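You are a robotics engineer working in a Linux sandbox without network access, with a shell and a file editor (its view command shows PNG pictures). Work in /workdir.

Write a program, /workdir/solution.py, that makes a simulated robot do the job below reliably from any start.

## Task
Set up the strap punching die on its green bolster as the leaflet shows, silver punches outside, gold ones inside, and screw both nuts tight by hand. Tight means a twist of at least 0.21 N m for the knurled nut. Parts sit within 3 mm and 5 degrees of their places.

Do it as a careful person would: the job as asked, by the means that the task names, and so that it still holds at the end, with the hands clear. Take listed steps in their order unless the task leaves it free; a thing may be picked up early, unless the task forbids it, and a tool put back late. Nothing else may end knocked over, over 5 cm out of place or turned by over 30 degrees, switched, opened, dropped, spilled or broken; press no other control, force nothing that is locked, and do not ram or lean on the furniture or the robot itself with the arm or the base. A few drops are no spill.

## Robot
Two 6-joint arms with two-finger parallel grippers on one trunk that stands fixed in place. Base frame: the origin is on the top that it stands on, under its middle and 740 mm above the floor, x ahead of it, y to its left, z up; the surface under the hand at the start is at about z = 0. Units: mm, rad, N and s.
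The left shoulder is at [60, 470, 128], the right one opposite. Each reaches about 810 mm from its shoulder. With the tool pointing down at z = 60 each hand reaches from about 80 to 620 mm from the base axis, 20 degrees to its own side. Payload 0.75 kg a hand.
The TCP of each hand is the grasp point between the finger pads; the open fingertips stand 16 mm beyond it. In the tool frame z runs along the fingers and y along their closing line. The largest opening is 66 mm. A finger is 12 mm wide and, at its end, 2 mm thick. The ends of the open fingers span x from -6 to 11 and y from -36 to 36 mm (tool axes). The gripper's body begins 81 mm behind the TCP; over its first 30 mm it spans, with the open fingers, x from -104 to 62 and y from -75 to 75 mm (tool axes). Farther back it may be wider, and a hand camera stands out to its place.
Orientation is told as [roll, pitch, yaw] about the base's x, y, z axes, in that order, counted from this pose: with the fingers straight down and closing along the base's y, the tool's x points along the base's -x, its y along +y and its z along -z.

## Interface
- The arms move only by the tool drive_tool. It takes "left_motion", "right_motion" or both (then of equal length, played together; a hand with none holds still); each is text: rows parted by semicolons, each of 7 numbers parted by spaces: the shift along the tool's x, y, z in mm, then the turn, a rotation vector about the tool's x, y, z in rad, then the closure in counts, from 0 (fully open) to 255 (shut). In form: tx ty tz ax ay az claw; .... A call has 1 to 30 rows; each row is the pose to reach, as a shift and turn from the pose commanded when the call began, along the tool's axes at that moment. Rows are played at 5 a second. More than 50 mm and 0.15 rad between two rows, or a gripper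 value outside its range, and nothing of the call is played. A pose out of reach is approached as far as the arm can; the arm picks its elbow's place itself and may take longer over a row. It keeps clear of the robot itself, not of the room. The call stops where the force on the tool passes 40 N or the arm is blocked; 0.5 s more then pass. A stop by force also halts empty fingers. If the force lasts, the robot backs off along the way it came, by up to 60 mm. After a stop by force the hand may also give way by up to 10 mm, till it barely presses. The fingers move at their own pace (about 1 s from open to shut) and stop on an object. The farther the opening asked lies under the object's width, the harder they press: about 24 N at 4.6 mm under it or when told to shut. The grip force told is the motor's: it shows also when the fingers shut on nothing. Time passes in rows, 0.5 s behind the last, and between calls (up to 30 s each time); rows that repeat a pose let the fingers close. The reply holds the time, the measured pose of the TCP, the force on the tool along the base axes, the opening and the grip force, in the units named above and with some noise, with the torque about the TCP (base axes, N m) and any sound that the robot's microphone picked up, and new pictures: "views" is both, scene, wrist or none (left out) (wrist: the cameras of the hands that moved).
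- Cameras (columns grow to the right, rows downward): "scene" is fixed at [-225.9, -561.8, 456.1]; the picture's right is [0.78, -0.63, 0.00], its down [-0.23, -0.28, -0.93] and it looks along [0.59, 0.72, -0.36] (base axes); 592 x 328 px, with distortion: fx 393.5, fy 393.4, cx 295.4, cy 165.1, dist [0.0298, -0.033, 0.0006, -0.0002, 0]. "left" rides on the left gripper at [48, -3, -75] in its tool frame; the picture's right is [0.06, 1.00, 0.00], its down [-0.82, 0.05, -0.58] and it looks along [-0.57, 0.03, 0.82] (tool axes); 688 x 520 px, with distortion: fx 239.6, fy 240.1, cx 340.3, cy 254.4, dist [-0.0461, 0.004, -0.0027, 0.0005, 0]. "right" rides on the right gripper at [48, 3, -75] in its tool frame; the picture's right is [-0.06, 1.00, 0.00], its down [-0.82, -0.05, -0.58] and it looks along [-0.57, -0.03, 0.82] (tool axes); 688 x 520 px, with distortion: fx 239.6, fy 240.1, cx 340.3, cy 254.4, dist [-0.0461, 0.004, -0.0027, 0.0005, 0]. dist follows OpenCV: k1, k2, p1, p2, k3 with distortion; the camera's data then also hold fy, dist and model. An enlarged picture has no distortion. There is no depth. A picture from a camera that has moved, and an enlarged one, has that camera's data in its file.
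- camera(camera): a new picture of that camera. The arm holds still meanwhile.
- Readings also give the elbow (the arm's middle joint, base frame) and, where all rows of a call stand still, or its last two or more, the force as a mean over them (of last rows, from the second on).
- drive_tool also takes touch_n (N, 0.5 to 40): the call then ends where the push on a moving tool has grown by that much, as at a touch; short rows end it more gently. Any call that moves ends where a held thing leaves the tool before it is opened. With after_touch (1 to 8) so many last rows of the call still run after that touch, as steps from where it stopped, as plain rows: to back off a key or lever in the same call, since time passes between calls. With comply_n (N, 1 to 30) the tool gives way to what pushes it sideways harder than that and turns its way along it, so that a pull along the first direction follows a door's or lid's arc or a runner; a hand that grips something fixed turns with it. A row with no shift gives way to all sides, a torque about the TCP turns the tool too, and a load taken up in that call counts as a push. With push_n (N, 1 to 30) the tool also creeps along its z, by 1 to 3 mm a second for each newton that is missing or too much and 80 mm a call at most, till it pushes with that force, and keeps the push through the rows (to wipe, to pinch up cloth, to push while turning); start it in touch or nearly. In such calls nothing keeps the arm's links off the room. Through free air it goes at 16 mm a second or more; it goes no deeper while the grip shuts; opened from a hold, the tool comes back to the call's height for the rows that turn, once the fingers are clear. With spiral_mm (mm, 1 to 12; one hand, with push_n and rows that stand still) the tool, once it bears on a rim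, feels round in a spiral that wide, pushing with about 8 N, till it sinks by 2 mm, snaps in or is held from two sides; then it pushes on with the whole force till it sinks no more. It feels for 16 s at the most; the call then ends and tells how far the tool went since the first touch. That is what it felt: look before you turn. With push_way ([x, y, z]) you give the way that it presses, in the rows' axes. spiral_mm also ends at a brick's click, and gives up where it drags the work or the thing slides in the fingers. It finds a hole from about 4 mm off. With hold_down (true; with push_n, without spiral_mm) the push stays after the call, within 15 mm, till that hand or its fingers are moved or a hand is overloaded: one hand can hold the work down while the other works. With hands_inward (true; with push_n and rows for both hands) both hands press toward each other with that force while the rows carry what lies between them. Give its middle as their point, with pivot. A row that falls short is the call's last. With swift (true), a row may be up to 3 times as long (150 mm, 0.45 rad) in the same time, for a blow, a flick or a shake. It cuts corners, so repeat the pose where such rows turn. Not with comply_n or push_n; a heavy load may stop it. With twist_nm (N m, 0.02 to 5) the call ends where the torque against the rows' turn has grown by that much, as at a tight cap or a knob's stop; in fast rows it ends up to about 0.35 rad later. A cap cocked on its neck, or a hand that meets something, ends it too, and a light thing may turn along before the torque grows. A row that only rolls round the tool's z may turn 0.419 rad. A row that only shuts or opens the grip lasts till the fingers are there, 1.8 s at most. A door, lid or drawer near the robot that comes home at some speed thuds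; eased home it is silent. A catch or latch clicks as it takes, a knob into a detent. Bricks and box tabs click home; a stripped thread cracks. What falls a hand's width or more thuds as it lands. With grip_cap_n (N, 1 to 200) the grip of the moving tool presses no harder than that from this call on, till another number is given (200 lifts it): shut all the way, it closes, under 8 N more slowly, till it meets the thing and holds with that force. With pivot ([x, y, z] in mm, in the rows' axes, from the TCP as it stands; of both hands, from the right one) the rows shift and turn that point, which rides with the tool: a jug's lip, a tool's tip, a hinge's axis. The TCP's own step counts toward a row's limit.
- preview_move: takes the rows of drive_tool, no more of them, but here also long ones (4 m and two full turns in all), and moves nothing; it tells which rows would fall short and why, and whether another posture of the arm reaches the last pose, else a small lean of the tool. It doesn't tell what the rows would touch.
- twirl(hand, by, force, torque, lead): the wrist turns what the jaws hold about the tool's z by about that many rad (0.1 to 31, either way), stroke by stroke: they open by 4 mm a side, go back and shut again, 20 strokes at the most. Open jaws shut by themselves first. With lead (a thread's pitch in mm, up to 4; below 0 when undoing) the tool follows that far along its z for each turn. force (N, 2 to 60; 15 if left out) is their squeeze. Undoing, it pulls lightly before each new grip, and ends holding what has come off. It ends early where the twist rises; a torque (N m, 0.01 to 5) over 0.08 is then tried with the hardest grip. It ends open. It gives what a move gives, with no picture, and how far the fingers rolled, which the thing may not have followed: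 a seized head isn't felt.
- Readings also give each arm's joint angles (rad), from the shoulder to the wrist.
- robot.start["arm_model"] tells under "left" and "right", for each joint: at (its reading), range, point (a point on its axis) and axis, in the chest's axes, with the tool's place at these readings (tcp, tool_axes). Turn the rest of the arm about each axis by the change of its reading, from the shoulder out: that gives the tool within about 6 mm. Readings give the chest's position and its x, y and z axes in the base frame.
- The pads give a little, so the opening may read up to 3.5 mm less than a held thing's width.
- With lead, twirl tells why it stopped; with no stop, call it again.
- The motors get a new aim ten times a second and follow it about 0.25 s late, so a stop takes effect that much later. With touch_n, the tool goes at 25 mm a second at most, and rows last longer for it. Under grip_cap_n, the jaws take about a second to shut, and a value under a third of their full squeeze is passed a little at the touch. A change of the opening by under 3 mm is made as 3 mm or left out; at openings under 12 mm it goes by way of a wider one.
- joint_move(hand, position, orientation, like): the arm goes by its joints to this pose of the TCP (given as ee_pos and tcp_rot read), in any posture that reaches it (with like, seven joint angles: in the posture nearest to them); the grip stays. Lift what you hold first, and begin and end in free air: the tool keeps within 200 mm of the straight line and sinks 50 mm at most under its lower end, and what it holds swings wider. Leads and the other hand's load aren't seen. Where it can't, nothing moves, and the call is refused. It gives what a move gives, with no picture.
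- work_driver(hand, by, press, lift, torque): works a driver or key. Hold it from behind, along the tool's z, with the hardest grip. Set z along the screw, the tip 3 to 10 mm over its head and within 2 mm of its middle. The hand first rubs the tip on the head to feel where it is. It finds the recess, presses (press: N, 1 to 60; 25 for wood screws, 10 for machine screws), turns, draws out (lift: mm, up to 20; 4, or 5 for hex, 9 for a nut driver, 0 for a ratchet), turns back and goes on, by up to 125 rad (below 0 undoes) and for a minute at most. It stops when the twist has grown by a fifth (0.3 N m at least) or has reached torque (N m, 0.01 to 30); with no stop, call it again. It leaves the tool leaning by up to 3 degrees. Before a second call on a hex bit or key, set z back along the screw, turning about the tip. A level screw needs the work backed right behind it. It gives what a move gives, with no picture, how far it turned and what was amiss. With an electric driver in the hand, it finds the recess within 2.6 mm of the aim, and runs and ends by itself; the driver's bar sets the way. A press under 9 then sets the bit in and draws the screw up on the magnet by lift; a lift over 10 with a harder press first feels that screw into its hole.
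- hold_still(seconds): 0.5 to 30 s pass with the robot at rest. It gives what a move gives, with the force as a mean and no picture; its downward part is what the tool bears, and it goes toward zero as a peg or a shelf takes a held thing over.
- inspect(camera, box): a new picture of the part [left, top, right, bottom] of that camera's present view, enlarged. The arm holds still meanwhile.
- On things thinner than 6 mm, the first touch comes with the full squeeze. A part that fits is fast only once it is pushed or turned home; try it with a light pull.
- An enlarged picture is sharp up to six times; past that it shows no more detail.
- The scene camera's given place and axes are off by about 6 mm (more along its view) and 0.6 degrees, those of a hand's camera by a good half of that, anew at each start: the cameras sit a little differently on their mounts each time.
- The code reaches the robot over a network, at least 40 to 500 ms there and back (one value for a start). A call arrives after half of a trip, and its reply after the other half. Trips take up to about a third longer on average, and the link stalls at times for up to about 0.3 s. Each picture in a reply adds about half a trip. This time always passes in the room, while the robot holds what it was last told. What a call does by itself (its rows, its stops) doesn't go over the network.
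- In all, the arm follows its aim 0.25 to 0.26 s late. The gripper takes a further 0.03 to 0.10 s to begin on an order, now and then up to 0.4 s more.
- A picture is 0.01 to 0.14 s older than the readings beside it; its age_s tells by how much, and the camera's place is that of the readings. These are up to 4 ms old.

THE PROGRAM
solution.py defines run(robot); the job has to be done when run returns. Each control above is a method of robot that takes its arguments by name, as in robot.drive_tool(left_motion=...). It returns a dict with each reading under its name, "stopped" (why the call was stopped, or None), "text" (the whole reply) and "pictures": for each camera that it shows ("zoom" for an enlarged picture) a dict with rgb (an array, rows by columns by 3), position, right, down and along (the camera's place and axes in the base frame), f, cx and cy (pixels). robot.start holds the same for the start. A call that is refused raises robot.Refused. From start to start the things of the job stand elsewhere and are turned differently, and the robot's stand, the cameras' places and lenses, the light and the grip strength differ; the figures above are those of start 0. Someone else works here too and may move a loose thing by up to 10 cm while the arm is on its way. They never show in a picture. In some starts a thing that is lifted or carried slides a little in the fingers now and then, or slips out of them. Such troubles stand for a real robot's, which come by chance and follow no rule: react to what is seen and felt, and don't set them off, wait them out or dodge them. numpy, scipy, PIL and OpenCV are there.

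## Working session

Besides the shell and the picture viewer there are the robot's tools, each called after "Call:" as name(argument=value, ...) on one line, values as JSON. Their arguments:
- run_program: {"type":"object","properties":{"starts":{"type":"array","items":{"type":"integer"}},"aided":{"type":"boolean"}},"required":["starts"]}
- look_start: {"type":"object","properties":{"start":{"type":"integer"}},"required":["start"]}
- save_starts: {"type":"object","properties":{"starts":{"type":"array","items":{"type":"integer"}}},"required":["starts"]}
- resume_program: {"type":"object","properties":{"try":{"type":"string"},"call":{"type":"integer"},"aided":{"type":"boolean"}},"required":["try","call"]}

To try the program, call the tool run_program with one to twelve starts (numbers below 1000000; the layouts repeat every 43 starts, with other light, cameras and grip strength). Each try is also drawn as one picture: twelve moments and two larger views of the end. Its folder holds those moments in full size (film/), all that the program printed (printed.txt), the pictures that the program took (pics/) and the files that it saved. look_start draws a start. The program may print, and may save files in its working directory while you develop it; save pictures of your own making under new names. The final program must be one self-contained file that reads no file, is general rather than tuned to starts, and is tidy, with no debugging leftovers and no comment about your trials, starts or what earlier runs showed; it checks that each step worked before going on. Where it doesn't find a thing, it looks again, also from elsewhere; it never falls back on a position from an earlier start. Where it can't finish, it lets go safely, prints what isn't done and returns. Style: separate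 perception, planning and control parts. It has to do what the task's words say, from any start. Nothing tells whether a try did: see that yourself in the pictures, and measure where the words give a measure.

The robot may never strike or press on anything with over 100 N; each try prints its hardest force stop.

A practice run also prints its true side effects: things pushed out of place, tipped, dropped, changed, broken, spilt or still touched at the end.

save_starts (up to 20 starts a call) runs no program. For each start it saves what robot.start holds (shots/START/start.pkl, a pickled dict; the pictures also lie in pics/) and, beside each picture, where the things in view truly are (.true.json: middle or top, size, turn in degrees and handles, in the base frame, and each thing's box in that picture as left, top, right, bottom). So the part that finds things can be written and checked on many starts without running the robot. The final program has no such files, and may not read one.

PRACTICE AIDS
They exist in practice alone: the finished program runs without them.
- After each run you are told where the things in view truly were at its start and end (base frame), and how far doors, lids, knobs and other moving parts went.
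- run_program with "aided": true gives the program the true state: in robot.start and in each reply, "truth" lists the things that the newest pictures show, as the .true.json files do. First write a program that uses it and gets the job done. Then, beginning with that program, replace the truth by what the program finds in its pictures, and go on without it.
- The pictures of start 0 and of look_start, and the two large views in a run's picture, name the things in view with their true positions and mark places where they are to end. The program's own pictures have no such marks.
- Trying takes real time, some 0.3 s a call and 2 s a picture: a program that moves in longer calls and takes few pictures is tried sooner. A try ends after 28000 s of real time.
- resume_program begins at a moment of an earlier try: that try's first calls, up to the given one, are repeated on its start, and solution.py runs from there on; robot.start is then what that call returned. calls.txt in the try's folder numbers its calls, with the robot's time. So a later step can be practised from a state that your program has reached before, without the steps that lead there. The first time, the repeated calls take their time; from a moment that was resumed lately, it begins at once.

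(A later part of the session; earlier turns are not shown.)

```bash
cd /workdir && cat src/f_planning.py
```

```text
# ======================================================================================
# Planning
# ======================================================================================

MAX_REACH, HALF_WIDTH, MAST_BERTH = 598.0, 610.0, 48.0
FULL_OPENING = 66.0
HOVER = 9.0
LEANS = np.radians([0, 12, -12, 24, -24, 36, -36, 46, -46])
TURNING_LEANS = np.radians([36, 45, 54, 90, 126, 135, 144])
SPINS = np.radians(np.arange(-180, 180, 15))


@functools.lru_cache(maxsize=None)
def gripper_points(opening):
    """Points on the gripper's hull in the tool's frame."""
    levels, thickness = (-70, -44, -20, 4, 16), (30, 30, 19, 8, 2)
    back, front = (-29, -29, -17, -6, -1.5), (29, 29, 17, 12, 9)
    points = []
    for z in (16, 12, 8, 4, -1, -7, -13, -20, -28, -36, -44, -56):
        x_range = np.interp(z, levels, back), np.interp(z, levels, front)
        for side in SIDES:
            y_range = side * opening / 2, side * (opening / 2 + np.interp(z, levels, thickness))
            points.append(face_points(x_range, y_range, z, 5 if z > -20 else 8))
    for x_range, y_range, z in (((-32, 24), (-75, 75), -70), ((38, 64), (-14, 14), -70), ((20, 64), (-25, 25), -88),
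                                ((-115, -30), (-26, 26), -96), ((-45, 45), (-45, 45), -130),
                                ((-45, 45), (-45, 45), -200)):
        points.append(face_points(x_range, y_range, z, 8))
    return np.vstack(points)


def mast_gap(tool):
    """How far the open gripper is from the robot's mast, which stands at the origin."""
    return norm(apply(tool, gripper_points(FULL_OPENING))[:, :2], axis=1).min()


class HeightMap:
    """How high things stand over the table, also widened by several margins."""

    CELL, ORIGIN, SHAPE = 2.0, np.array([-160.0, -700.0]), (470, 700)
    MARGINS = (0, 2, 5, 10, 18)

    def __init__(self, background, things):
        self.heights = background.copy()
        for thing in things:
            points = thing_points(thing, 1.4)
            np.maximum.at(self.heights, self.cells(points), points[:, 2])
        self.widened = [self.widen(self.heights, margin) for margin in self.MARGINS]

    @classmethod
    def widen(cls, values, margin):
        size = 2 * int(np.ceil(margin / cls.CELL)) + 1
        return cv2.dilate(values, cv2.getStructuringElement(cv2.MORPH_ELLIPSE, (size, size)))

    @classmethod
    def grid(cls):
        end = cls.ORIGIN + cls.CELL * np.array(cls.SHAPE)
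        return table_grid((cls.ORIGIN[0], end[0]), (cls.ORIGIN[1], end[1]), 0, cls.CELL)

    @classmethod
    def cells(cls, points):
        index = np.rint((points[..., :2] - cls.ORIGIN) / cls.CELL).astype(int)
        return np.clip(index[..., 0], 0, cls.SHAPE[0] - 1), np.clip(index[..., 1], 0, cls.SHAPE[1] - 1)

    @classmethod
    def room_round(cls, heights):
        """Each cell's distance from the nearest one that is not bare."""
        return cv2.distanceTransform((heights < 1).astype(np.uint8), cv2.DIST_L2, 5) * cls.CELL

    def clearance(self, points):
        """The widest margin that the points keep, or -1 where they touch something."""
        cells, kept = self.cells(points), -1
        for margin, heights in zip(self.MARGINS, self.widened):
            if np.any(points[:, 2] < heights[cells]):
                break
            kept = margin
        return kept

    def lets_pass(self, points):
        """Whether the points are above all loose things and keep as wide a berth of the rest as height can give."""
        return points[:, 2].min() > 50 and self.clearance(points) >= self.clearance(points + 250 * EZ)

    def top_under(self, thing):
        return float(self.heights[self.cells(thing_points(thing, 4.0))].max())

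    def gripper_clearance(self, tool, opening):
        hull = gripper_points(round(opening))
        points = apply(tool, hull)
        points[:, 2] -= np.interp(hull[:, 2], (-60, 0), (6, 0.5))
        return self.clearance(points)


def fixture_heights(views, shoulders):
    """Heights of the robot itself and of the leaflets, which rise like roofs from their front edges."""
    grid = HeightMap.grid()
    paper = ((colour_plan(views, "white", grid)[0] > 0.45) & (grid[..., 0] > 420)).astype(np.uint8)
    paper = cv2.morphologyEx(paper, cv2.MORPH_CLOSE, np.ones((25, 25)))
    paper = cv2.dilate(cv2.morphologyEx(paper, cv2.MORPH_OPEN, np.ones((25, 85))), np.ones((3, 65)))
    behind_edge = np.cumsum(np.cumsum(paper, 0) > 0, 0) * HeightMap.CELL
    heights = np.minimum(2.4 * behind_edge, 280)
    for centre, radius, height in (*((shoulder[:2], 100, 25) for shoulder in shoulders),
                                   *((shoulder[:2], 75, 200) for shoulder in shoulders), ((0, 0), MAST_BERTH, 600)):
        heights[norm(grid[..., :2] - centre, axis=-1) < radius] = height
    return heights.astype(np.float32)


def clutter_heights(views, things, halo, fixtures):
    """A cautious height for whatever is neither bare table, a fixture, nor one of the things with its shadow."""
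    grid = HeightMap.grid()
    table, seen = colour_plan(views, "table", grid)
    taken = ((table < 0.45) | (seen == 0)) & ~fixtures
    for thing in things:
        heights = HeightMap(np.zeros(HeightMap.SHAPE, np.float32), [thing]).heights
        taken &= HeightMap.room_round(heights) > halo + 0.45 * heights.max()
    return 40 * cv2.morphologyEx(taken.astype(np.float32), cv2.MORPH_OPEN, np.ones((7, 7)))


@dataclass
class Station:
    """A pose of a thing where a hand takes or leaves it, and how far straight up from there it has to come."""
    pose: np.ndarray
    rise: float = 35.0
    drop: float = 0.0
    seat: "Seat" = None


@dataclass(eq=False)
class Seat:
    """Where a part belongs in the frame of a base, and the height at which it begins to go in or on."""
    kind: Kind
    base: Thing
    x: float
    y: float
    z: float
    entry: float
    slack: float
    drop: float = 0.0
    part: Thing = None

    def frame(self, base_pose=None):
        return (self.base.pose if base_pose is None else base_pose) @ flat(self.x, self.y, 0, self.z)

    @property
    def travel(self):
        return self.entry - self.z

    @property
    def station(self):
        return Station(self.frame(), self.travel + HOVER, self.drop, self)

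    def poses_on_the_way(self):
        return [shifted(self.frame(), EZ * z) for z in np.arange(0, self.travel + 3.5, 3.5)]

    def depth(self, offset):
        """How far all of a part with this pose in the seat's frame is past the entry; None if askew or beside it."""
        if tilt_of(offset) < 0.11 and norm(offset[:2, 3]) < 3.5:
            reach = 0 if self.kind.is_round else 0.85 * self.kind.body.half_y
            return self.travel - offset[2, 3] - reach * abs(offset[2, 1])

    def is_home(self, offset):
        proud = apply(offset, self.kind.body.outline(0)[0])[:, 2].max()
        return proud < 3 and norm(offset[:2, 3]) < 3 and tilt_of(offset) < 0.09


def die_steps(bolster):
    """The leaflet's steps in their order."""
    def on_pillars(kind, z, slack, drop=0.0):
        return [Seat(kind, bolster, 0, side * PILLAR_Y, z, STUD_TOP, slack, drop) for side in SIDES]

    def in_plate(kind, y, slack):
        return [Seat(kind, bolster, 0, side * y, 30, 50, slack) for side in SIDES]

    return [[Seat(PAD, bolster, 0, 0, POCKET_FLOOR, BOLSTER_TOP, 0.6)],
            [Seat(PEG, bolster, x, y, 8, BOLSTER_TOP, 0.7) for x, y in PEG_HOLES],
            on_pillars(BUSH, BOLSTER_TOP, 1.6, 14),
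            [Seat(PLATE, bolster, 0, 0, PLATE_HEIGHT, STUD_TOP, 1.4)],
            in_plate(GOLD_PUNCH, INNER_Y, 0.9),
            in_plate(SILVER_PUNCH, OUTER_Y, 0.7),
            on_pillars(SPRING, 50, 1.6),
            [Seat(BAR, bolster, 0, 0, 90, STUD_TOP, 1.4)],
            on_pillars(NUT, 100, 0.7, 7)]


def empty_holes(kind, stands, heights):
    """The seats that the stand offers to a peg or punch."""
    holes = [Seat(kind, stand, x, y, depth_in_stand(kind), STAND_TOP, 0.8) for stand in stands for x, y in STAND_HOLES]
    return [hole for hole in holes if kind.has_shank and heights.top_under(Thing(kind, hole.frame())) < STAND_TOP + 2]


@dataclass
class Stance:
    """How a hand stands to a thing at a station; the hold is the thing's pose in the tool's frame."""
    hand: str
    tool: np.ndarray
    hold: np.ndarray
    opening: float
    drop: float
    cost: float


@dataclass
class Leg:
    """One carry or drag of a thing by one hand."""
    cost: float = np.inf
    take: Stance = None
    leave: Stance = None
    end: Station = None
    dragged: bool = False


def grip_width(kind, hold):
    by_shank = kind.has_shank and apply(inv(hold), PADS)[2] < kind.body.bottom - 6
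    return 2 * kind.solids[int(by_shank)].half_x


def squared_up(kind, hold):
    """The hold once the closing pads have centred a thing and turned it parallel to them."""
    axis = hold[:3, 2 if kind.is_round else 0]
    hold = swung(hold, np.cross(axis, unit(axis * ((1, 0, 1) if kind.is_round else EY))))
    return shifted(hold, -EY * hold[1, 3])


def hold_on(kind, lean=0.0, along=0.0, tips=None):
    """The hold that has the pads on a thing's body, the fingertips a little above the body's lower end."""
    rotation = tool_rotation(np.pi / 2, lean)
    pad = PADS * (0, 1, 1) if kind is NUT else PADS
    lowest = min((rotation @ (corner - pad))[2] for corner in (FINGER_NEAR, FINGER_FAR))
    tips = kind.body.bottom + (tips or {PAD: 7.0, SPRING: 20.0, BAR: 2.5, NUT: 1.5}.get(kind, 3.0))
    return inv(pose(rotation, np.array([0, along, tips - lowest]) - rotation @ pad))


def carrying_holds(kind, leans=LEANS):
    """Holds by a thing's middle, each with its cost."""
    return [(7 * lean ** 2 + 2 * abs(lean) + 0.5 * (lean < 0), hold_on(kind, lean)) for lean in leans]


def turning_holds(kind):
    """Holds across a round thing by which it is shifted on its side, laid down or stood up."""
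    def hold(lean, point, room):
        rotation = tool_rotation(np.pi / 2, lean)
        return inv(pose(rotation, point - rotation @ (PADS + EZ * np.clip(15.5 - 1.4 * room, 0, 7))))

    room = min(kind.body.radius, (kind.body.top - kind.body.bottom) / 2)
    holds = [(0.0, hold(side * lean, kind.middle, room)) for lean in TURNING_LEANS for side in SIDES]
    if kind in PUNCHES:
        holds += [(2.0, hold(side * np.pi / 2, EZ * z, 8)) for z in (28, 18) for side in SIDES]
    if kind is PEG:
        holds += [(3.0, hold(side * lean, EZ * 6, 8)) for lean in np.radians([90, 115]) for side in SIDES]
    return holds


def dragging_holds(kind):
    """Holds anywhere along a long thing, also by its upper edge alone or canted away from something tall beside it."""
    return [(abs(along) / 50 + tips / 4 + 20 * abs(cant), swung(hold_on(kind, 0, along, tips), EX * cant))
            for along in (0, 30, -30, 55, -55, 85, -85) if abs(along) < kind.body.half_y - 8
            for tips, cant in ((3, 0), (kind.body.top - 4.5, 0), (4.5, 0.11), (4.5, -0.11))]


def best_apart(spots, distance, count):
    """The poses of the worthiest spots that keep a distance from each other."""
    chosen = []
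    for _, frame in sorted(spots, key=lambda spot: -spot[0]):
        if len(chosen) < count and all(norm(frame[:3, 3] - other[:3, 3]) > distance for other in chosen):
            chosen.append(frame)
    return chosen


class Planner:
    """Chooses hands, grasps and paths."""

    CLEARANCE_COST = {18: 0.0, 10: 0.4, 5: 1.5, 2: 5.0, 0: 14.0}
    RELAY_COST = 4.0
    SURVEY = ((230, 390, 250, -0.2), (400, 370, 250, 0.2), (350, 150, 250, 0.45), (370, 130, 250, 0),
              (220, 130, 250, -0.05), (160, 170, 240, -0.4))
    SURVEY_VARIANTS = ((0, (0, 0, 0)), (-0.6, (-20, -45, -35)), (0.55, (-15, 50, -30)))

    def __init__(self, kinematics):
        self.kinematics = kinematics

    def strain(self, hand, tool):
        """0 for an easy pose, more toward the arm's limits, infinite beyond them or beyond the workplace's sides."""
        arm = self.kinematics[hand]
        wrist = arm.wrist(tool)
        by_mast = norm(np.linspace(arm.shoulder, arm.shoulder + wrist, 20)[:, :2], axis=1).min()
        if not 190 < norm(wrist) < MAX_REACH or norm(wrist[:2]) < 110 or by_mast < MAST_BERTH + 35:
            return np.inf
        waist, rise, _, forearm, pitch, roll = arm.inverse(tool)
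        if (abs(waist) > 2.4 or rise < 0.22 or abs(forearm) > 1.5 or not 0.4 < pitch < arm.pitch_limit - 0.1
                or abs(roll) > arm.roll_limit - 0.2):
            return np.inf
        elbow_y = arm.shoulder[1] + arm.upper * np.cos(rise) * np.sin(waist)
        if max(abs(elbow_y) + 45, np.abs(gripper_points(FULL_OPENING) @ tool[1, :3] + tool[1, 3]).max()) > HALF_WIDTH:
            return np.inf
        return 1.5 * ramp(norm(wrist), 565, MAX_REACH) + 0.15 * abs(roll) + 2 * ramp(abs(roll), 2.4, 3.0)

    def stance(self, hand, kind, station, hold, heights, taking, spins=None):
        """The best spin and opening for a hand with a given hold at a station, or None.

        As a last resort, a finger's sloping back may brush along a neighbour on its way down.
        """
        best, width = None, grip_width(kind, hold)
        for spin in spins or (SPINS if kind.is_round and not is_on_side(station.pose) else (0, np.pi)):
            tool = station.pose @ flat(0, 0, spin) @ inv(hold)
            if tool[2, 2] > -0.5:
                continue
            low = shifted(tool, EZ * station.drop)
            cost = max(self.strain(hand, low), self.strain(hand, shifted(tool, EZ * station.rise)))
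            for slack, penalty in ((20, 0.0), (13, 0.6), (8, 2.5), (1, 18.0)) if taking else ((11, 0.0), (7, 1.5)):
                if cost + penalty >= (best.cost if best else np.inf):
                    break
                clearance = heights.gripper_clearance(low, width + slack)
                if clearance >= 0:
                    total = cost + penalty + self.CLEARANCE_COST[clearance]
                    if best is None or total < best.cost:
                        best = Stance(hand, tool, hold, width + max(slack, 7), station.drop, total)
        return best

    def transfer(self, kind, source, target, heights, holds, spins=None):
        """The cheapest way for one hand to bring a thing from one station to another."""
        best = Leg()
        for (cost, hold), hand in itertools.product(holds, HANDS):
            leave = cost < best.cost and self.stance(hand, kind, target, hold, heights, False, spins)
            promising = leave and cost + leave.cost < best.cost
            take = promising and self.stance(hand, kind, source, hold, heights, True, spins)
            if take and cost + take.cost + leave.cost < best.cost:
                best = Leg(cost + take.cost + leave.cost, take, leave, target)
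        return best

    def free_spots(self, kind, heights, count=5):
        """Roomy places on the table that both arms reach."""
        room = HeightMap.room_round(heights.heights)
        plan = surface_points(kind.body, 10.0)
        spots = []
        for x, y, yaw in itertools.product(range(110, 480, 15), range(-135, 136, 15),
                                           [0] if kind.is_round else np.radians([0, 45, 90, 135])):
            frame = flat(x, y, yaw)
            space = room[HeightMap.cells(apply(frame, plan))].min()
            farthest = max(norm(arm.shoulder[:2] - (x, y)) for arm in self.kinematics.values())
            if space > 8:
                spots.append((min(space, 45) - 0.6 * max(farthest - 520, 0) - 0.3 * max(170 - x, 0), frame))
        return best_apart(spots, 35, count)

    def turning_spots(self, heights):
        """For each arm the widest clearings within its easy reach."""
        room, frames = HeightMap.room_round(heights.heights), []
        for arm in self.kinematics.values():
            points = table_grid((90, 450), (-480, 480), 0, 15).reshape(-1, 3)
            reach = norm(points[:, :2] - arm.shoulder[:2], axis=1)
            worth = np.minimum(room[HeightMap.cells(points)], 90) - 0.4 * np.maximum(np.abs(reach - 370) - 60, 0)
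            spots = [(each, pose(position=point)) for each, point in zip(worth, points) if each > 25]
            frames += best_apart(spots, 70, 2)
        return frames

    def upright_stops(self, kind, stands, heights):
        """Where a part can be left upright: in an empty hole of the stand, or on the table."""
        if kind.has_shank:
            return [hole.station for hole in empty_holes(kind, stands, heights)]
        return [Station(frame) for frame in self.free_spots(kind, heights)]

    def side_stops(self, kind, heights):
        """Where and which way round a part can be left on its side."""
        return [Station(spot @ side) for spot in self.turning_spots(heights) for side in side_poses(kind, np.pi / 4)]

    @staticmethod
    def drag_spots(kind, source, heights):
        """Places near a thing that it can slide to in a straight line."""
        points = surface_points(kind.body, 10.0) + EZ
        for x, y in ((20, 0), (-20, 0), (38, 0), (-38, 0), (0, 45), (0, -45),
                     (20, 45), (-20, 45), (20, -45), (-20, -45)):
            way = [source.pose @ flat(x * share, y * share) for share in (0.25, 0.5, 0.75, 1)]
            if all(heights.clearance(apply(frame, points)) >= 2 for frame in way):
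                yield Station(way[-1])

    def first_leg(self, kind, source, targets, heights, last_holds, detours):
        """The first leg of the cheapest way to one of the targets, straight or by one detour (stop, holds, spins)."""
        def last_leg(start):
            return min((self.transfer(kind, start, target, heights, last_holds) for target in targets),
                       key=lambda leg: leg.cost, default=Leg())

        best = last_leg(source)
        for stop, holds, spins in detours:
            if best.cost > self.RELAY_COST + 2:
                leg = self.transfer(kind, source, stop, heights, holds, spins)
                cost = leg.cost + self.RELAY_COST
                cost += last_leg(stop).cost if cost < best.cost else 0
                if cost < best.cost:
                    best = Leg(cost, leg.take, leg.leave, stop, spins is not None)
        return best

    def route(self, kind, source, seat, stands, heights):
        """The next leg toward a seat: straight there, to a stop, a drag out of a tight corner, or a turn upright."""
        stops = self.upright_stops(kind, stands, heights)
        if not is_upright(source.pose):
            holds = turning_holds(kind)
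            stops += [seat.station] if kind.has_shank else [Station(spot) for spot in self.turning_spots(heights)]
            return self.first_leg(kind, source, stops, heights, holds,
                                  [(stop, holds, None) for stop in self.side_stops(kind, heights)])
        detours = [(stop, carrying_holds(kind), None) for stop in stops]
        if not kind.is_round:
            detours += [(stop, dragging_holds(kind), [spin]) for stop in self.drag_spots(kind, source, heights)
                        for spin in (0, np.pi)]
        return self.first_leg(kind, source, [seat.station], heights, carrying_holds(kind), detours)

    def screwing_stance(self, source, heights):
        """A hand straight above a nut on its stud, or None."""
        return self.transfer(NUT, source, source, heights, carrying_holds(NUT, LEANS[:1])).take

    def places_aside(self, hand, kind, hold, stops, heights):
        """The stops where a hand can leave what it holds, the easiest first."""
        stances = [(self.stance(hand, kind, stop, hold, heights, False), stop) for stop in stops]
        return [stop for stance, stop in sorted((pair for pair in stances if pair[0]), key=lambda pair: pair[0].cost)]

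    def survey_poses(self, hand, variant):
        """Poses from which a hand's camera sees its half of the table; each variant looks from other sides."""
        side, tools = SIDES[HANDS.index(hand)], []
        heading, shift = self.SURVEY_VARIANTS[variant % len(self.SURVEY_VARIANTS)]
        for *place, lean in self.SURVEY:
            usual = pose(tool_rotation(0, lean), np.multiply(place, (1, side, 1)))
            other = pose(tool_rotation(heading * side, lean), np.add(place, shift) * (1, side, 1))
            tools.append(other if np.isfinite(self.strain(hand, other)) else usual)
        return tools

    def nearer_hand(self, point):
        return min(HANDS, key=lambda hand: norm(self.kinematics[hand].shoulder - point))

    def viewpoints(self, hand, frame):
        """Poses from which a hand's camera sees a place from close by and from several sides."""
        arm, tools = self.kinematics[hand], []
        toward = unit((frame[:3, 3] - arm.shoulder) * (1, 1, 0))
        bearing = np.arctan2(toward[1], toward[0])
        for swing, lean, along in ((0, 0.3, 0), (1.6, 0, -50), (-1.6, 0, 40), (0.7, 0.1, 60), (-0.8, 0.2, -40)):
            for back, extra in itertools.product([*range(0, 300, 20), *range(-20, -260, -20)], (0, 0.2, 0.4)):
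                rotation = tool_rotation(bearing + swing * (1 - extra * 2), lean + extra)
                sight = rotation @ unit(np.array([-0.18, 0, 1]))
                middle = apply(frame, (0, along, BOLSTER_TOP)) - toward * back * 0.5
                tool = pose(rotation, middle - sight * 235 / -sight[2] - rotation @ (48, 0, -75))
                tool[2, 3] = max(tool[2, 3], 175)
                if np.isfinite(self.strain(hand, tool)) and tool[0, 3] < 420:
                    tools.append(tool)
                    break
        return tools
```

```bash
cd /workdir && cat src/g_control.py src/h_scout.py
```

```text
# ======================================================================================
# Control
# ======================================================================================


class Setback(Exception):
    """A step did not work out as planned."""


def eased(count):
    share = np.arange(1, count + 1) / count
    return share * share * (3 - 2 * share)


def between(start, end, share):
    step = to_six(inv(start) @ end)
    return start @ to_pose(step * share)


class Arm:
    """Moves one hand to true poses, making up for the joints' offsets, sag and friction."""

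    SAG = np.array([0, 40, 28, 45, 28, 0]) * 1e-6
    FRICTION = np.array([2.0, 11, 8, 3.5, 4, 4.7]) * 1e-3
    SHAKE = np.array([8.0, 26, 26, 16, 16, 16]) * 1e-3
    SHOULDER = np.eye(6)[1]

    def __init__(self, robot, hand, kinematics, calibration):
        self.robot, self.hand, self.kinematics, self.calibration = robot, hand, kinematics, calibration
        self.reading = dict(robot.start)
        self.claw = 0
        self.tint = np.ones(3)
        self.bias = np.zeros(6)
        self.command = self.aim = None

    def call(self, name, **arguments):
        try:
            reply = getattr(self.robot, name)(**arguments)
        except self.robot.Refused as refusal:
            raise Setback(f"the {self.hand} arm refused: {refusal}") from None
        self.reading.update(reply)
        return reply

    @property
    def read_tool(self):
        rotation = Rotation.from_euler("xyz", self.reading[f"{self.hand}_tcp_rot"]).as_matrix() @ TOOL_DOWN
        return pose(rotation, self.reading[f"{self.hand}_ee_pos"])

    @property
    def angles(self):
        return self.kinematics.inverse(self.read_tool) + self.calibration.offsets(self.hand)

    @property
    def tool(self):
        return self.kinematics.forward(self.angles)

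    @property
    def opening(self):
        return self.reading[f"{self.hand}_grip_width"]

    @property
    def twist(self):
        """The torque that the hand exerts about its own axis, clockwise as seen from the wrist."""
        return -float(self.read_tool[:3, 2] @ self.reading[f"{self.hand}_wrist_torque"])

    def look(self, box=None):
        if box is None:
            picture = self.call("camera", camera=self.hand)["pictures"][self.hand]
        else:
            picture = self.call("inspect", camera=self.hand, box=[int(edge) for edge in box])["pictures"]["zoom"]
        view = View(picture, self.hand, self.kinematics.inverse(self.read_tool), self.read_tool, self.opening)
        view.tint = self.tint
        return self.calibration.correct(view)

    def order_for(self, angles):
        """The pose to command so that the joints, but for friction, come to rest at these true angles."""
        lever = self.kinematics.jacobian(angles, self.kinematics.forward(angles)[:3, 3])[2]
        told = angles - self.calibration.offsets(self.hand) + self.SAG * lever + self.bias
        return self.kinematics.forward(self.kinematics.limited(told))

    def anchor(self):
        """Makes the commanded pose known again; the hand must be in free air."""
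        aim = self.angles
        order = self.order_for(aim)
        self.call("joint_move", hand=self.hand, position=order[:3, 3].tolist(),
                  orientation=Rotation.from_matrix(order[:3, :3] @ TOOL_DOWN).as_euler("xyz").tolist(),
                  like=list(self.reading[f"{self.hand}_joint angles"]))
        self.aim, self.command = aim, order

    def lose_track(self):
        """After a stop the robot takes the measured pose for the commanded one."""
        self.aim, self.command = self.angles, self.read_tool

    def rows(self, orders):
        steps = (to_six(inv(self.command) @ order) for order in orders)
        return ";".join(" ".join(f"{value:.5f}" for value in step) + f" {self.claw}" for step in steps)

    def drive(self, rows, **options):
        return self.call("drive_tool", **{f"{self.hand}_motion": rows}, views="none", **options)

    def retrace(self, orders):
        """Goes back by a few orders from the one at which the arm could get no farther."""
        reached = int(np.argmin([norm((order - self.read_tool)[:3, 3]) for order in orders]))
        if reached:
            self.command = orders[reached]
            self.drive(self.rows(orders[reached - 1::-1][:5]))

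    def play(self, orders):
        for start in range(0, len(orders), 20):
            batch = orders[start:start + 20]
            reply = self.drive(self.rows(batch))
            short = "out of reach" in reply["text"] and not reply["stopped"]
            if short:
                self.retrace([self.command, *batch])
            self.command = batch[-1]
            if short or reply["stopped"] or norm((self.read_tool - self.command)[:3, 3]) > 50:
                self.lose_track()
                raise Setback(f"the {self.hand} arm did not arrive: {reply['stopped'] or 'it fell short'}")

    def follow(self, path):
        """Moves through true joint angles, each joint led by its friction the way it is going."""
        steps = np.diff([self.aim, *path], axis=0)
        lead, orders = np.zeros(6), []
        for angles, step in zip(path, steps):
            lead = np.clip(lead + 3 * step, -self.FRICTION, self.FRICTION)
            orders.append(self.order_for(angles + lead))
        self.aim = path[-1]
        self.play(orders)

    def line(self, start, end, speed):
        """Joint angles along a straight line, at most so many mm a row apart."""
        step = to_six(inv(start) @ end)
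        count = int(np.ceil(1.5 * max(norm(step[:3]) / speed, norm(step[3:]) / 0.1, 1)))
        return [self.kinematics.inverse(between(start, end, share)) for share in eased(count)]

    def sweep(self, start, end):
        """Joint angles on the direct way between two postures."""
        tools = [self.kinematics.forward(start + share * (end - start)) for share in np.linspace(0, 1, 9)]
        steps = np.array([to_six(inv(a) @ b) for a, b in zip(tools, tools[1:])])
        shift, swing = norm(steps[:, :3], axis=1).max(), norm(steps[:, 3:], axis=1).max()
        count = int(np.ceil(12 * max(shift / 38, swing / 0.12, 0.1)))
        return [start + share * (end - start) for share in eased(count)]

    def within_reach(self, tool):
        """The pose, drawn in toward the shoulder as far as is needed."""
        wrist = self.kinematics.wrist(tool)
        excess = norm(wrist[:2]) - np.sqrt(max(MAX_REACH ** 2 - wrist[2] ** 2, 1e4))
        return shifted(tool, -max(excess, 0) * unit(wrist * (1, 1, 0)))

    def glide(self, tool, speed=20.0):
        self.follow(self.line(self.kinematics.forward(self.aim), self.within_reach(tool), speed))

    def shift_line(self, start, end):
        return self.line(start, end, 30) if norm((end - start)[:3, 3]) > 0.5 else []

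    def crossing(self, start, end):
        """Joint angles between two poses, swinging out in front of the mast as far as is needed."""
        berth = min(MAST_BERTH, mast_gap(start), mast_gap(end)) - 4
        for front in (-np.inf, 140, 180, 220):
            ends = [self.within_reach(shifted(tool, EX * max(front - tool[0, 3], 0))) for tool in (start, end)]
            across = self.sweep(*(self.kinematics.inverse(each) for each in ends))
            if all(mast_gap(self.kinematics.forward(angles)) > berth for angles in across):
                break
        return self.shift_line(start, ends[0]) + across + self.shift_line(ends[1], end)

    def travel(self, goal, heights=None, load=None):
        """Up, across at the lowest height that is clear for the hand and the points of its load, and down."""
        start, goal = self.kinematics.forward(self.aim), self.within_reach(goal)
        hull = np.vstack([gripper_points(FULL_OPENING)] + ([] if load is None else [load]))
        lowest = max(start[2, 3], goal[2, 3])
        for level in np.arange(lowest, max(lowest + 1, 330), 12):
            ends = [self.within_reach(shifted(tool, EZ * (level - tool[2, 3]))) for tool in (start, goal)]
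            across = self.crossing(*ends)
            if heights is None or all(heights.lets_pass(apply(self.kinematics.forward(angles), hull) - 12 * EZ)
                                      for angles in across):
                break
        self.follow(self.shift_line(start, ends[0]) + across + self.shift_line(ends[1], goal))

    def steady(self, angles=None, size=1.0):
        """Eases the joints out of their friction with a dying wiggle, and learns from where they come to rest."""
        self.aim = self.aim if angles is None else angles
        shares = np.linspace(1, 0.12, 13) * (-1.0) ** np.arange(13)
        self.play([self.order_for(self.aim + share * size * self.SHAKE) for share in np.r_[0.5, -shares, 0]])

    def learn(self, gain=0.6):
        self.bias = np.clip(self.bias + gain * (self.aim - self.angles), -0.03, 0.03)

    def settle(self, tolerance=1.5):
        for _ in range(3):
            self.steady()
            miss = self.kinematics.forward(self.aim)[:3, 3] - self.tool[:3, 3]
            self.learn()
            if norm(miss * (1, 1, 0.5)) < tolerance:
                break

    def raised(self, angles, height):
        """The posture with the shoulder alone turned, so that the tool comes up by about this much."""
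        lever = self.kinematics.jacobian(angles, self.kinematics.forward(angles)[:3, 3])[2, 1]
        return angles + self.SHOULDER * height / lever

    def dip(self, depth):
        """Lowers the tool by the shoulder alone, which leaves the other joints where they have settled."""
        self.follow([self.raised(self.aim, -depth * share) for share in np.linspace(0.2, 1, 5)])

    def roll_to(self, angle, step=0.4, **options):
        """Turns the wrist's last joint alone; tells why it was stopped, if it was."""
        change = angle - self.aim[5]
        steps = np.linspace(0, change, min(int(abs(change) / step) + 2, 31))[1:]
        rows = ";".join(f"0 0 0 0 0 {each:.4f} {self.claw}" for each in steps)
        reply = self.drive(rows, **options)
        self.command = self.command @ flat(0, 0, change)
        self.aim = np.r_[self.aim[:5], angle]
        if reply["stopped"]:
            self.aim[5], self.command = self.angles[5], self.read_tool
            self.play([self.order_for(self.aim)])
        return reply["stopped"]

    def set_opening(self, width):
        self.claw = int(np.clip(round(255 * (1 - width / FULL_OPENING)), 0, 255))

    def move_fingers(self, width):
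        self.set_opening(width)
        self.play([self.command] * 3)


class Hands:
    """Lets one arm work while the other stands aside."""

    def __init__(self, arms, scene):
        self.arms, self.scene, self.working = arms, scene, None

    def park(self, arm):
        arm.set_opening(FULL_OPENING)
        arm.travel(pose(tool_rotation(0), (260, 440 * SIDES[HANDS.index(arm.hand)], 260)), self.scene.heights())

    def use(self, hand):
        if self.working and self.working.hand != hand:
            self.park(self.working)
        self.working = self.arms[hand]
        return self.working

    def go(self, hand, tool):
        """Brings an open hand to a pose."""
        arm = self.use(hand)
        arm.set_opening(FULL_OPENING)
        arm.travel(tool, self.scene.heights())
        return arm
# ======================================================================================
# Looking for things
# ======================================================================================


class Scene:
    """What is where."""

    def __init__(self):
        self.bolster = Thing(BOLSTER, np.eye(4))
        self.steps = die_steps(self.bolster)
        self.things, self.missed_at = [], []
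        self.fixtures = self.background = None

    @property
    def seats(self):
        return [seat for step in self.steps for seat in step]

    @property
    def fixed(self):
        return [self.bolster] + [seat.part for seat in self.seats if seat.part]

    def loose(self, kind):
        return [thing for thing in self.things if thing.kind is kind and thing not in self.fixed]

    def others(self, part):
        return [thing for thing in self.things if thing is not part]

    def doubt(self, part):
        """Grows with each time that a hand came to a part's place in vain."""
        return 0.1 * sum(norm(place - part.middle) < 35 for place in self.missed_at)

    def is_free(self, points):
        return self.fixtures[HeightMap.cells(points)] < 20

    def heights(self, without=None):
        return HeightMap(self.background, self.others(without)) if self.things else None

    def source(self, part):
        """The station where a part is now."""
        lowest = thing_points(part, 4.0)[:, 2].min()
        return Station(part.pose, max(35, self.heights(part).top_under(part) + 10 - lowest))

    def take_stock(self, views):
        wanted = [seat.kind for seat in self.seats if not seat.part]
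        self.things = self.fixed + take_inventory(views, wanted, self.fixed, self.is_free)
        self.map_clutter(views)

    def map_clutter(self, views, halo=9.0):
        unexplained = clutter_heights(views, self.things, halo, self.fixtures > 0)
        self.background = np.maximum(self.fixtures, unexplained)


class Scout:
    """Takes the hands' cameras round the table and keeps the scene up to date."""

    CLOSE_LOOKS, MOST_LEADS = 3, 5

    def __init__(self, hands, planner, calibration, scene):
        self.hands, self.planner, self.calibration, self.scene = hands, planner, calibration, scene
        self.first_views = []

    def look_around(self, hand, variant):
        return [self.hands.go(hand, tool).look() for tool in self.planner.survey_poses(hand, variant)]

    def first_look(self, arm, variant):
        """Looks round, and learns from that how the camera sits on the hand and renders colours."""
        views = self.look_around(arm.hand, variant)
        self.calibration.add_fingers(views)
        arm.tint = table_tint([self.calibration.correct(view) for view in views])
        for view in views:
            view.tint = arm.tint
        return views

    def get_bearings(self):
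        """Finds the bolster, calibrates both arms on it and takes stock of the table."""
        arms = self.hands.arms.values()
        for arm in arms:
            arm.anchor()
            self.hands.park(arm)
        for variant in range(len(self.planner.SURVEY_VARIANTS)):
            views = [view for arm in arms for view in self.first_look(arm, variant)]
            if calibrate_on_bolster(self.calibration, views):
                break
        else:
            raise Setback("the bolster was not found")
        for hand in HANDS[::-1]:
            tools = self.planner.viewpoints(hand, self.calibration.bolster)
            views += [self.hands.go(hand, tool).look() for tool in tools]
        calibrate_on_bolster(self.calibration, views)
        self.first_views = views
        self.scene.bolster.pose = self.calibration.bolster
        self.scene.fixtures = fixture_heights(views, [arm.kinematics.shoulder for arm in arms])
        self.scene.take_stock(views)
        trace("survey", views=views)

    def examine(self, kind, guesses, known, survey):
        """Looks at a place from several sides; gives how plainly a part shows in one of the poses, and that part."""
        middle, heights, views = Thing(kind, guesses[0]).middle, self.scene.heights(), []
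        hand = self.planner.nearer_hand(middle)
        for tool in self.planner.viewpoints(hand, pose(position=middle - EZ * BOLSTER_TOP)):
            if len(views) < self.CLOSE_LOOKS and heights.gripper_clearance(tool, FULL_OPENING) >= 10:
                arm = self.hands.go(hand, tool)
                view = arm.look()
                views.append(arm.look(view.box_round(middle, 0.5)) if kind.is_round else view)
        clarity, part = best_guess(views or survey, kind, guesses, known)
        for view in views: trace("exam", view=view, things=[part] if part else [], others=known, clarity=float(clarity), at=part and part.middle, tilt=part and np.degrees(tilt_of(part.pose)))
        return clarity, part

    def leads(self, views, seats, expected, known):
        """Where the parts of some seats may be: where they seem to stand, in their seats, in the stand, or astray."""
        kind = seats[0].kind
        yield from (poses_like(part) for part in expected)
        yield from (seat.poses_on_the_way() for seat in seats)
        holes = empty_holes(kind, self.scene.loose(STAND), self.scene.heights())
        yield from [[hole.frame() for hole in holes]] if holes else []
        yield from stray_leads(views, self.first_views, kind, known, self.scene.is_free)[:self.MOST_LEADS]

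    def search(self, seats, attempt):
        """Takes stock anew, and makes sure of the parts for some open seats."""
        scene, kind = self.scene, seats[0].kind
        views = [view for hand in sorted(HANDS, key=lambda hand: hand != self.hands.working.hand)
                 for view in self.look_around(hand, attempt)]
        scene.take_stock(views)
        trace("survey", views=views)
        expected = scene.loose(kind)
        known, finds = [thing for thing in scene.things if thing not in expected], []
        for guesses in self.leads(views, seats, expected, known):
            clarity, part = self.examine(kind, guesses, known, views)
            if clarity > sure_clarity(kind) - min(0.06 + 0.03 * attempt, 0.17):
                finds = distinct([*finds, (clarity - scene.doubt(part), part)])
            if sum(clarity > sure_clarity(kind) for clarity, _ in finds) >= len(seats):
                break
        parts = [part for _, part in finds[:len(seats)]]
        scene.things = known + parts
        scene.map_clutter(views, 9 + 6 * attempt)
        for seat, part in itertools.product(seats, parts):
            if kind is not NUT and seat.is_home(inv(seat.frame()) @ part.pose):
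                seat.part, part.pose = part, seat.frame()
```

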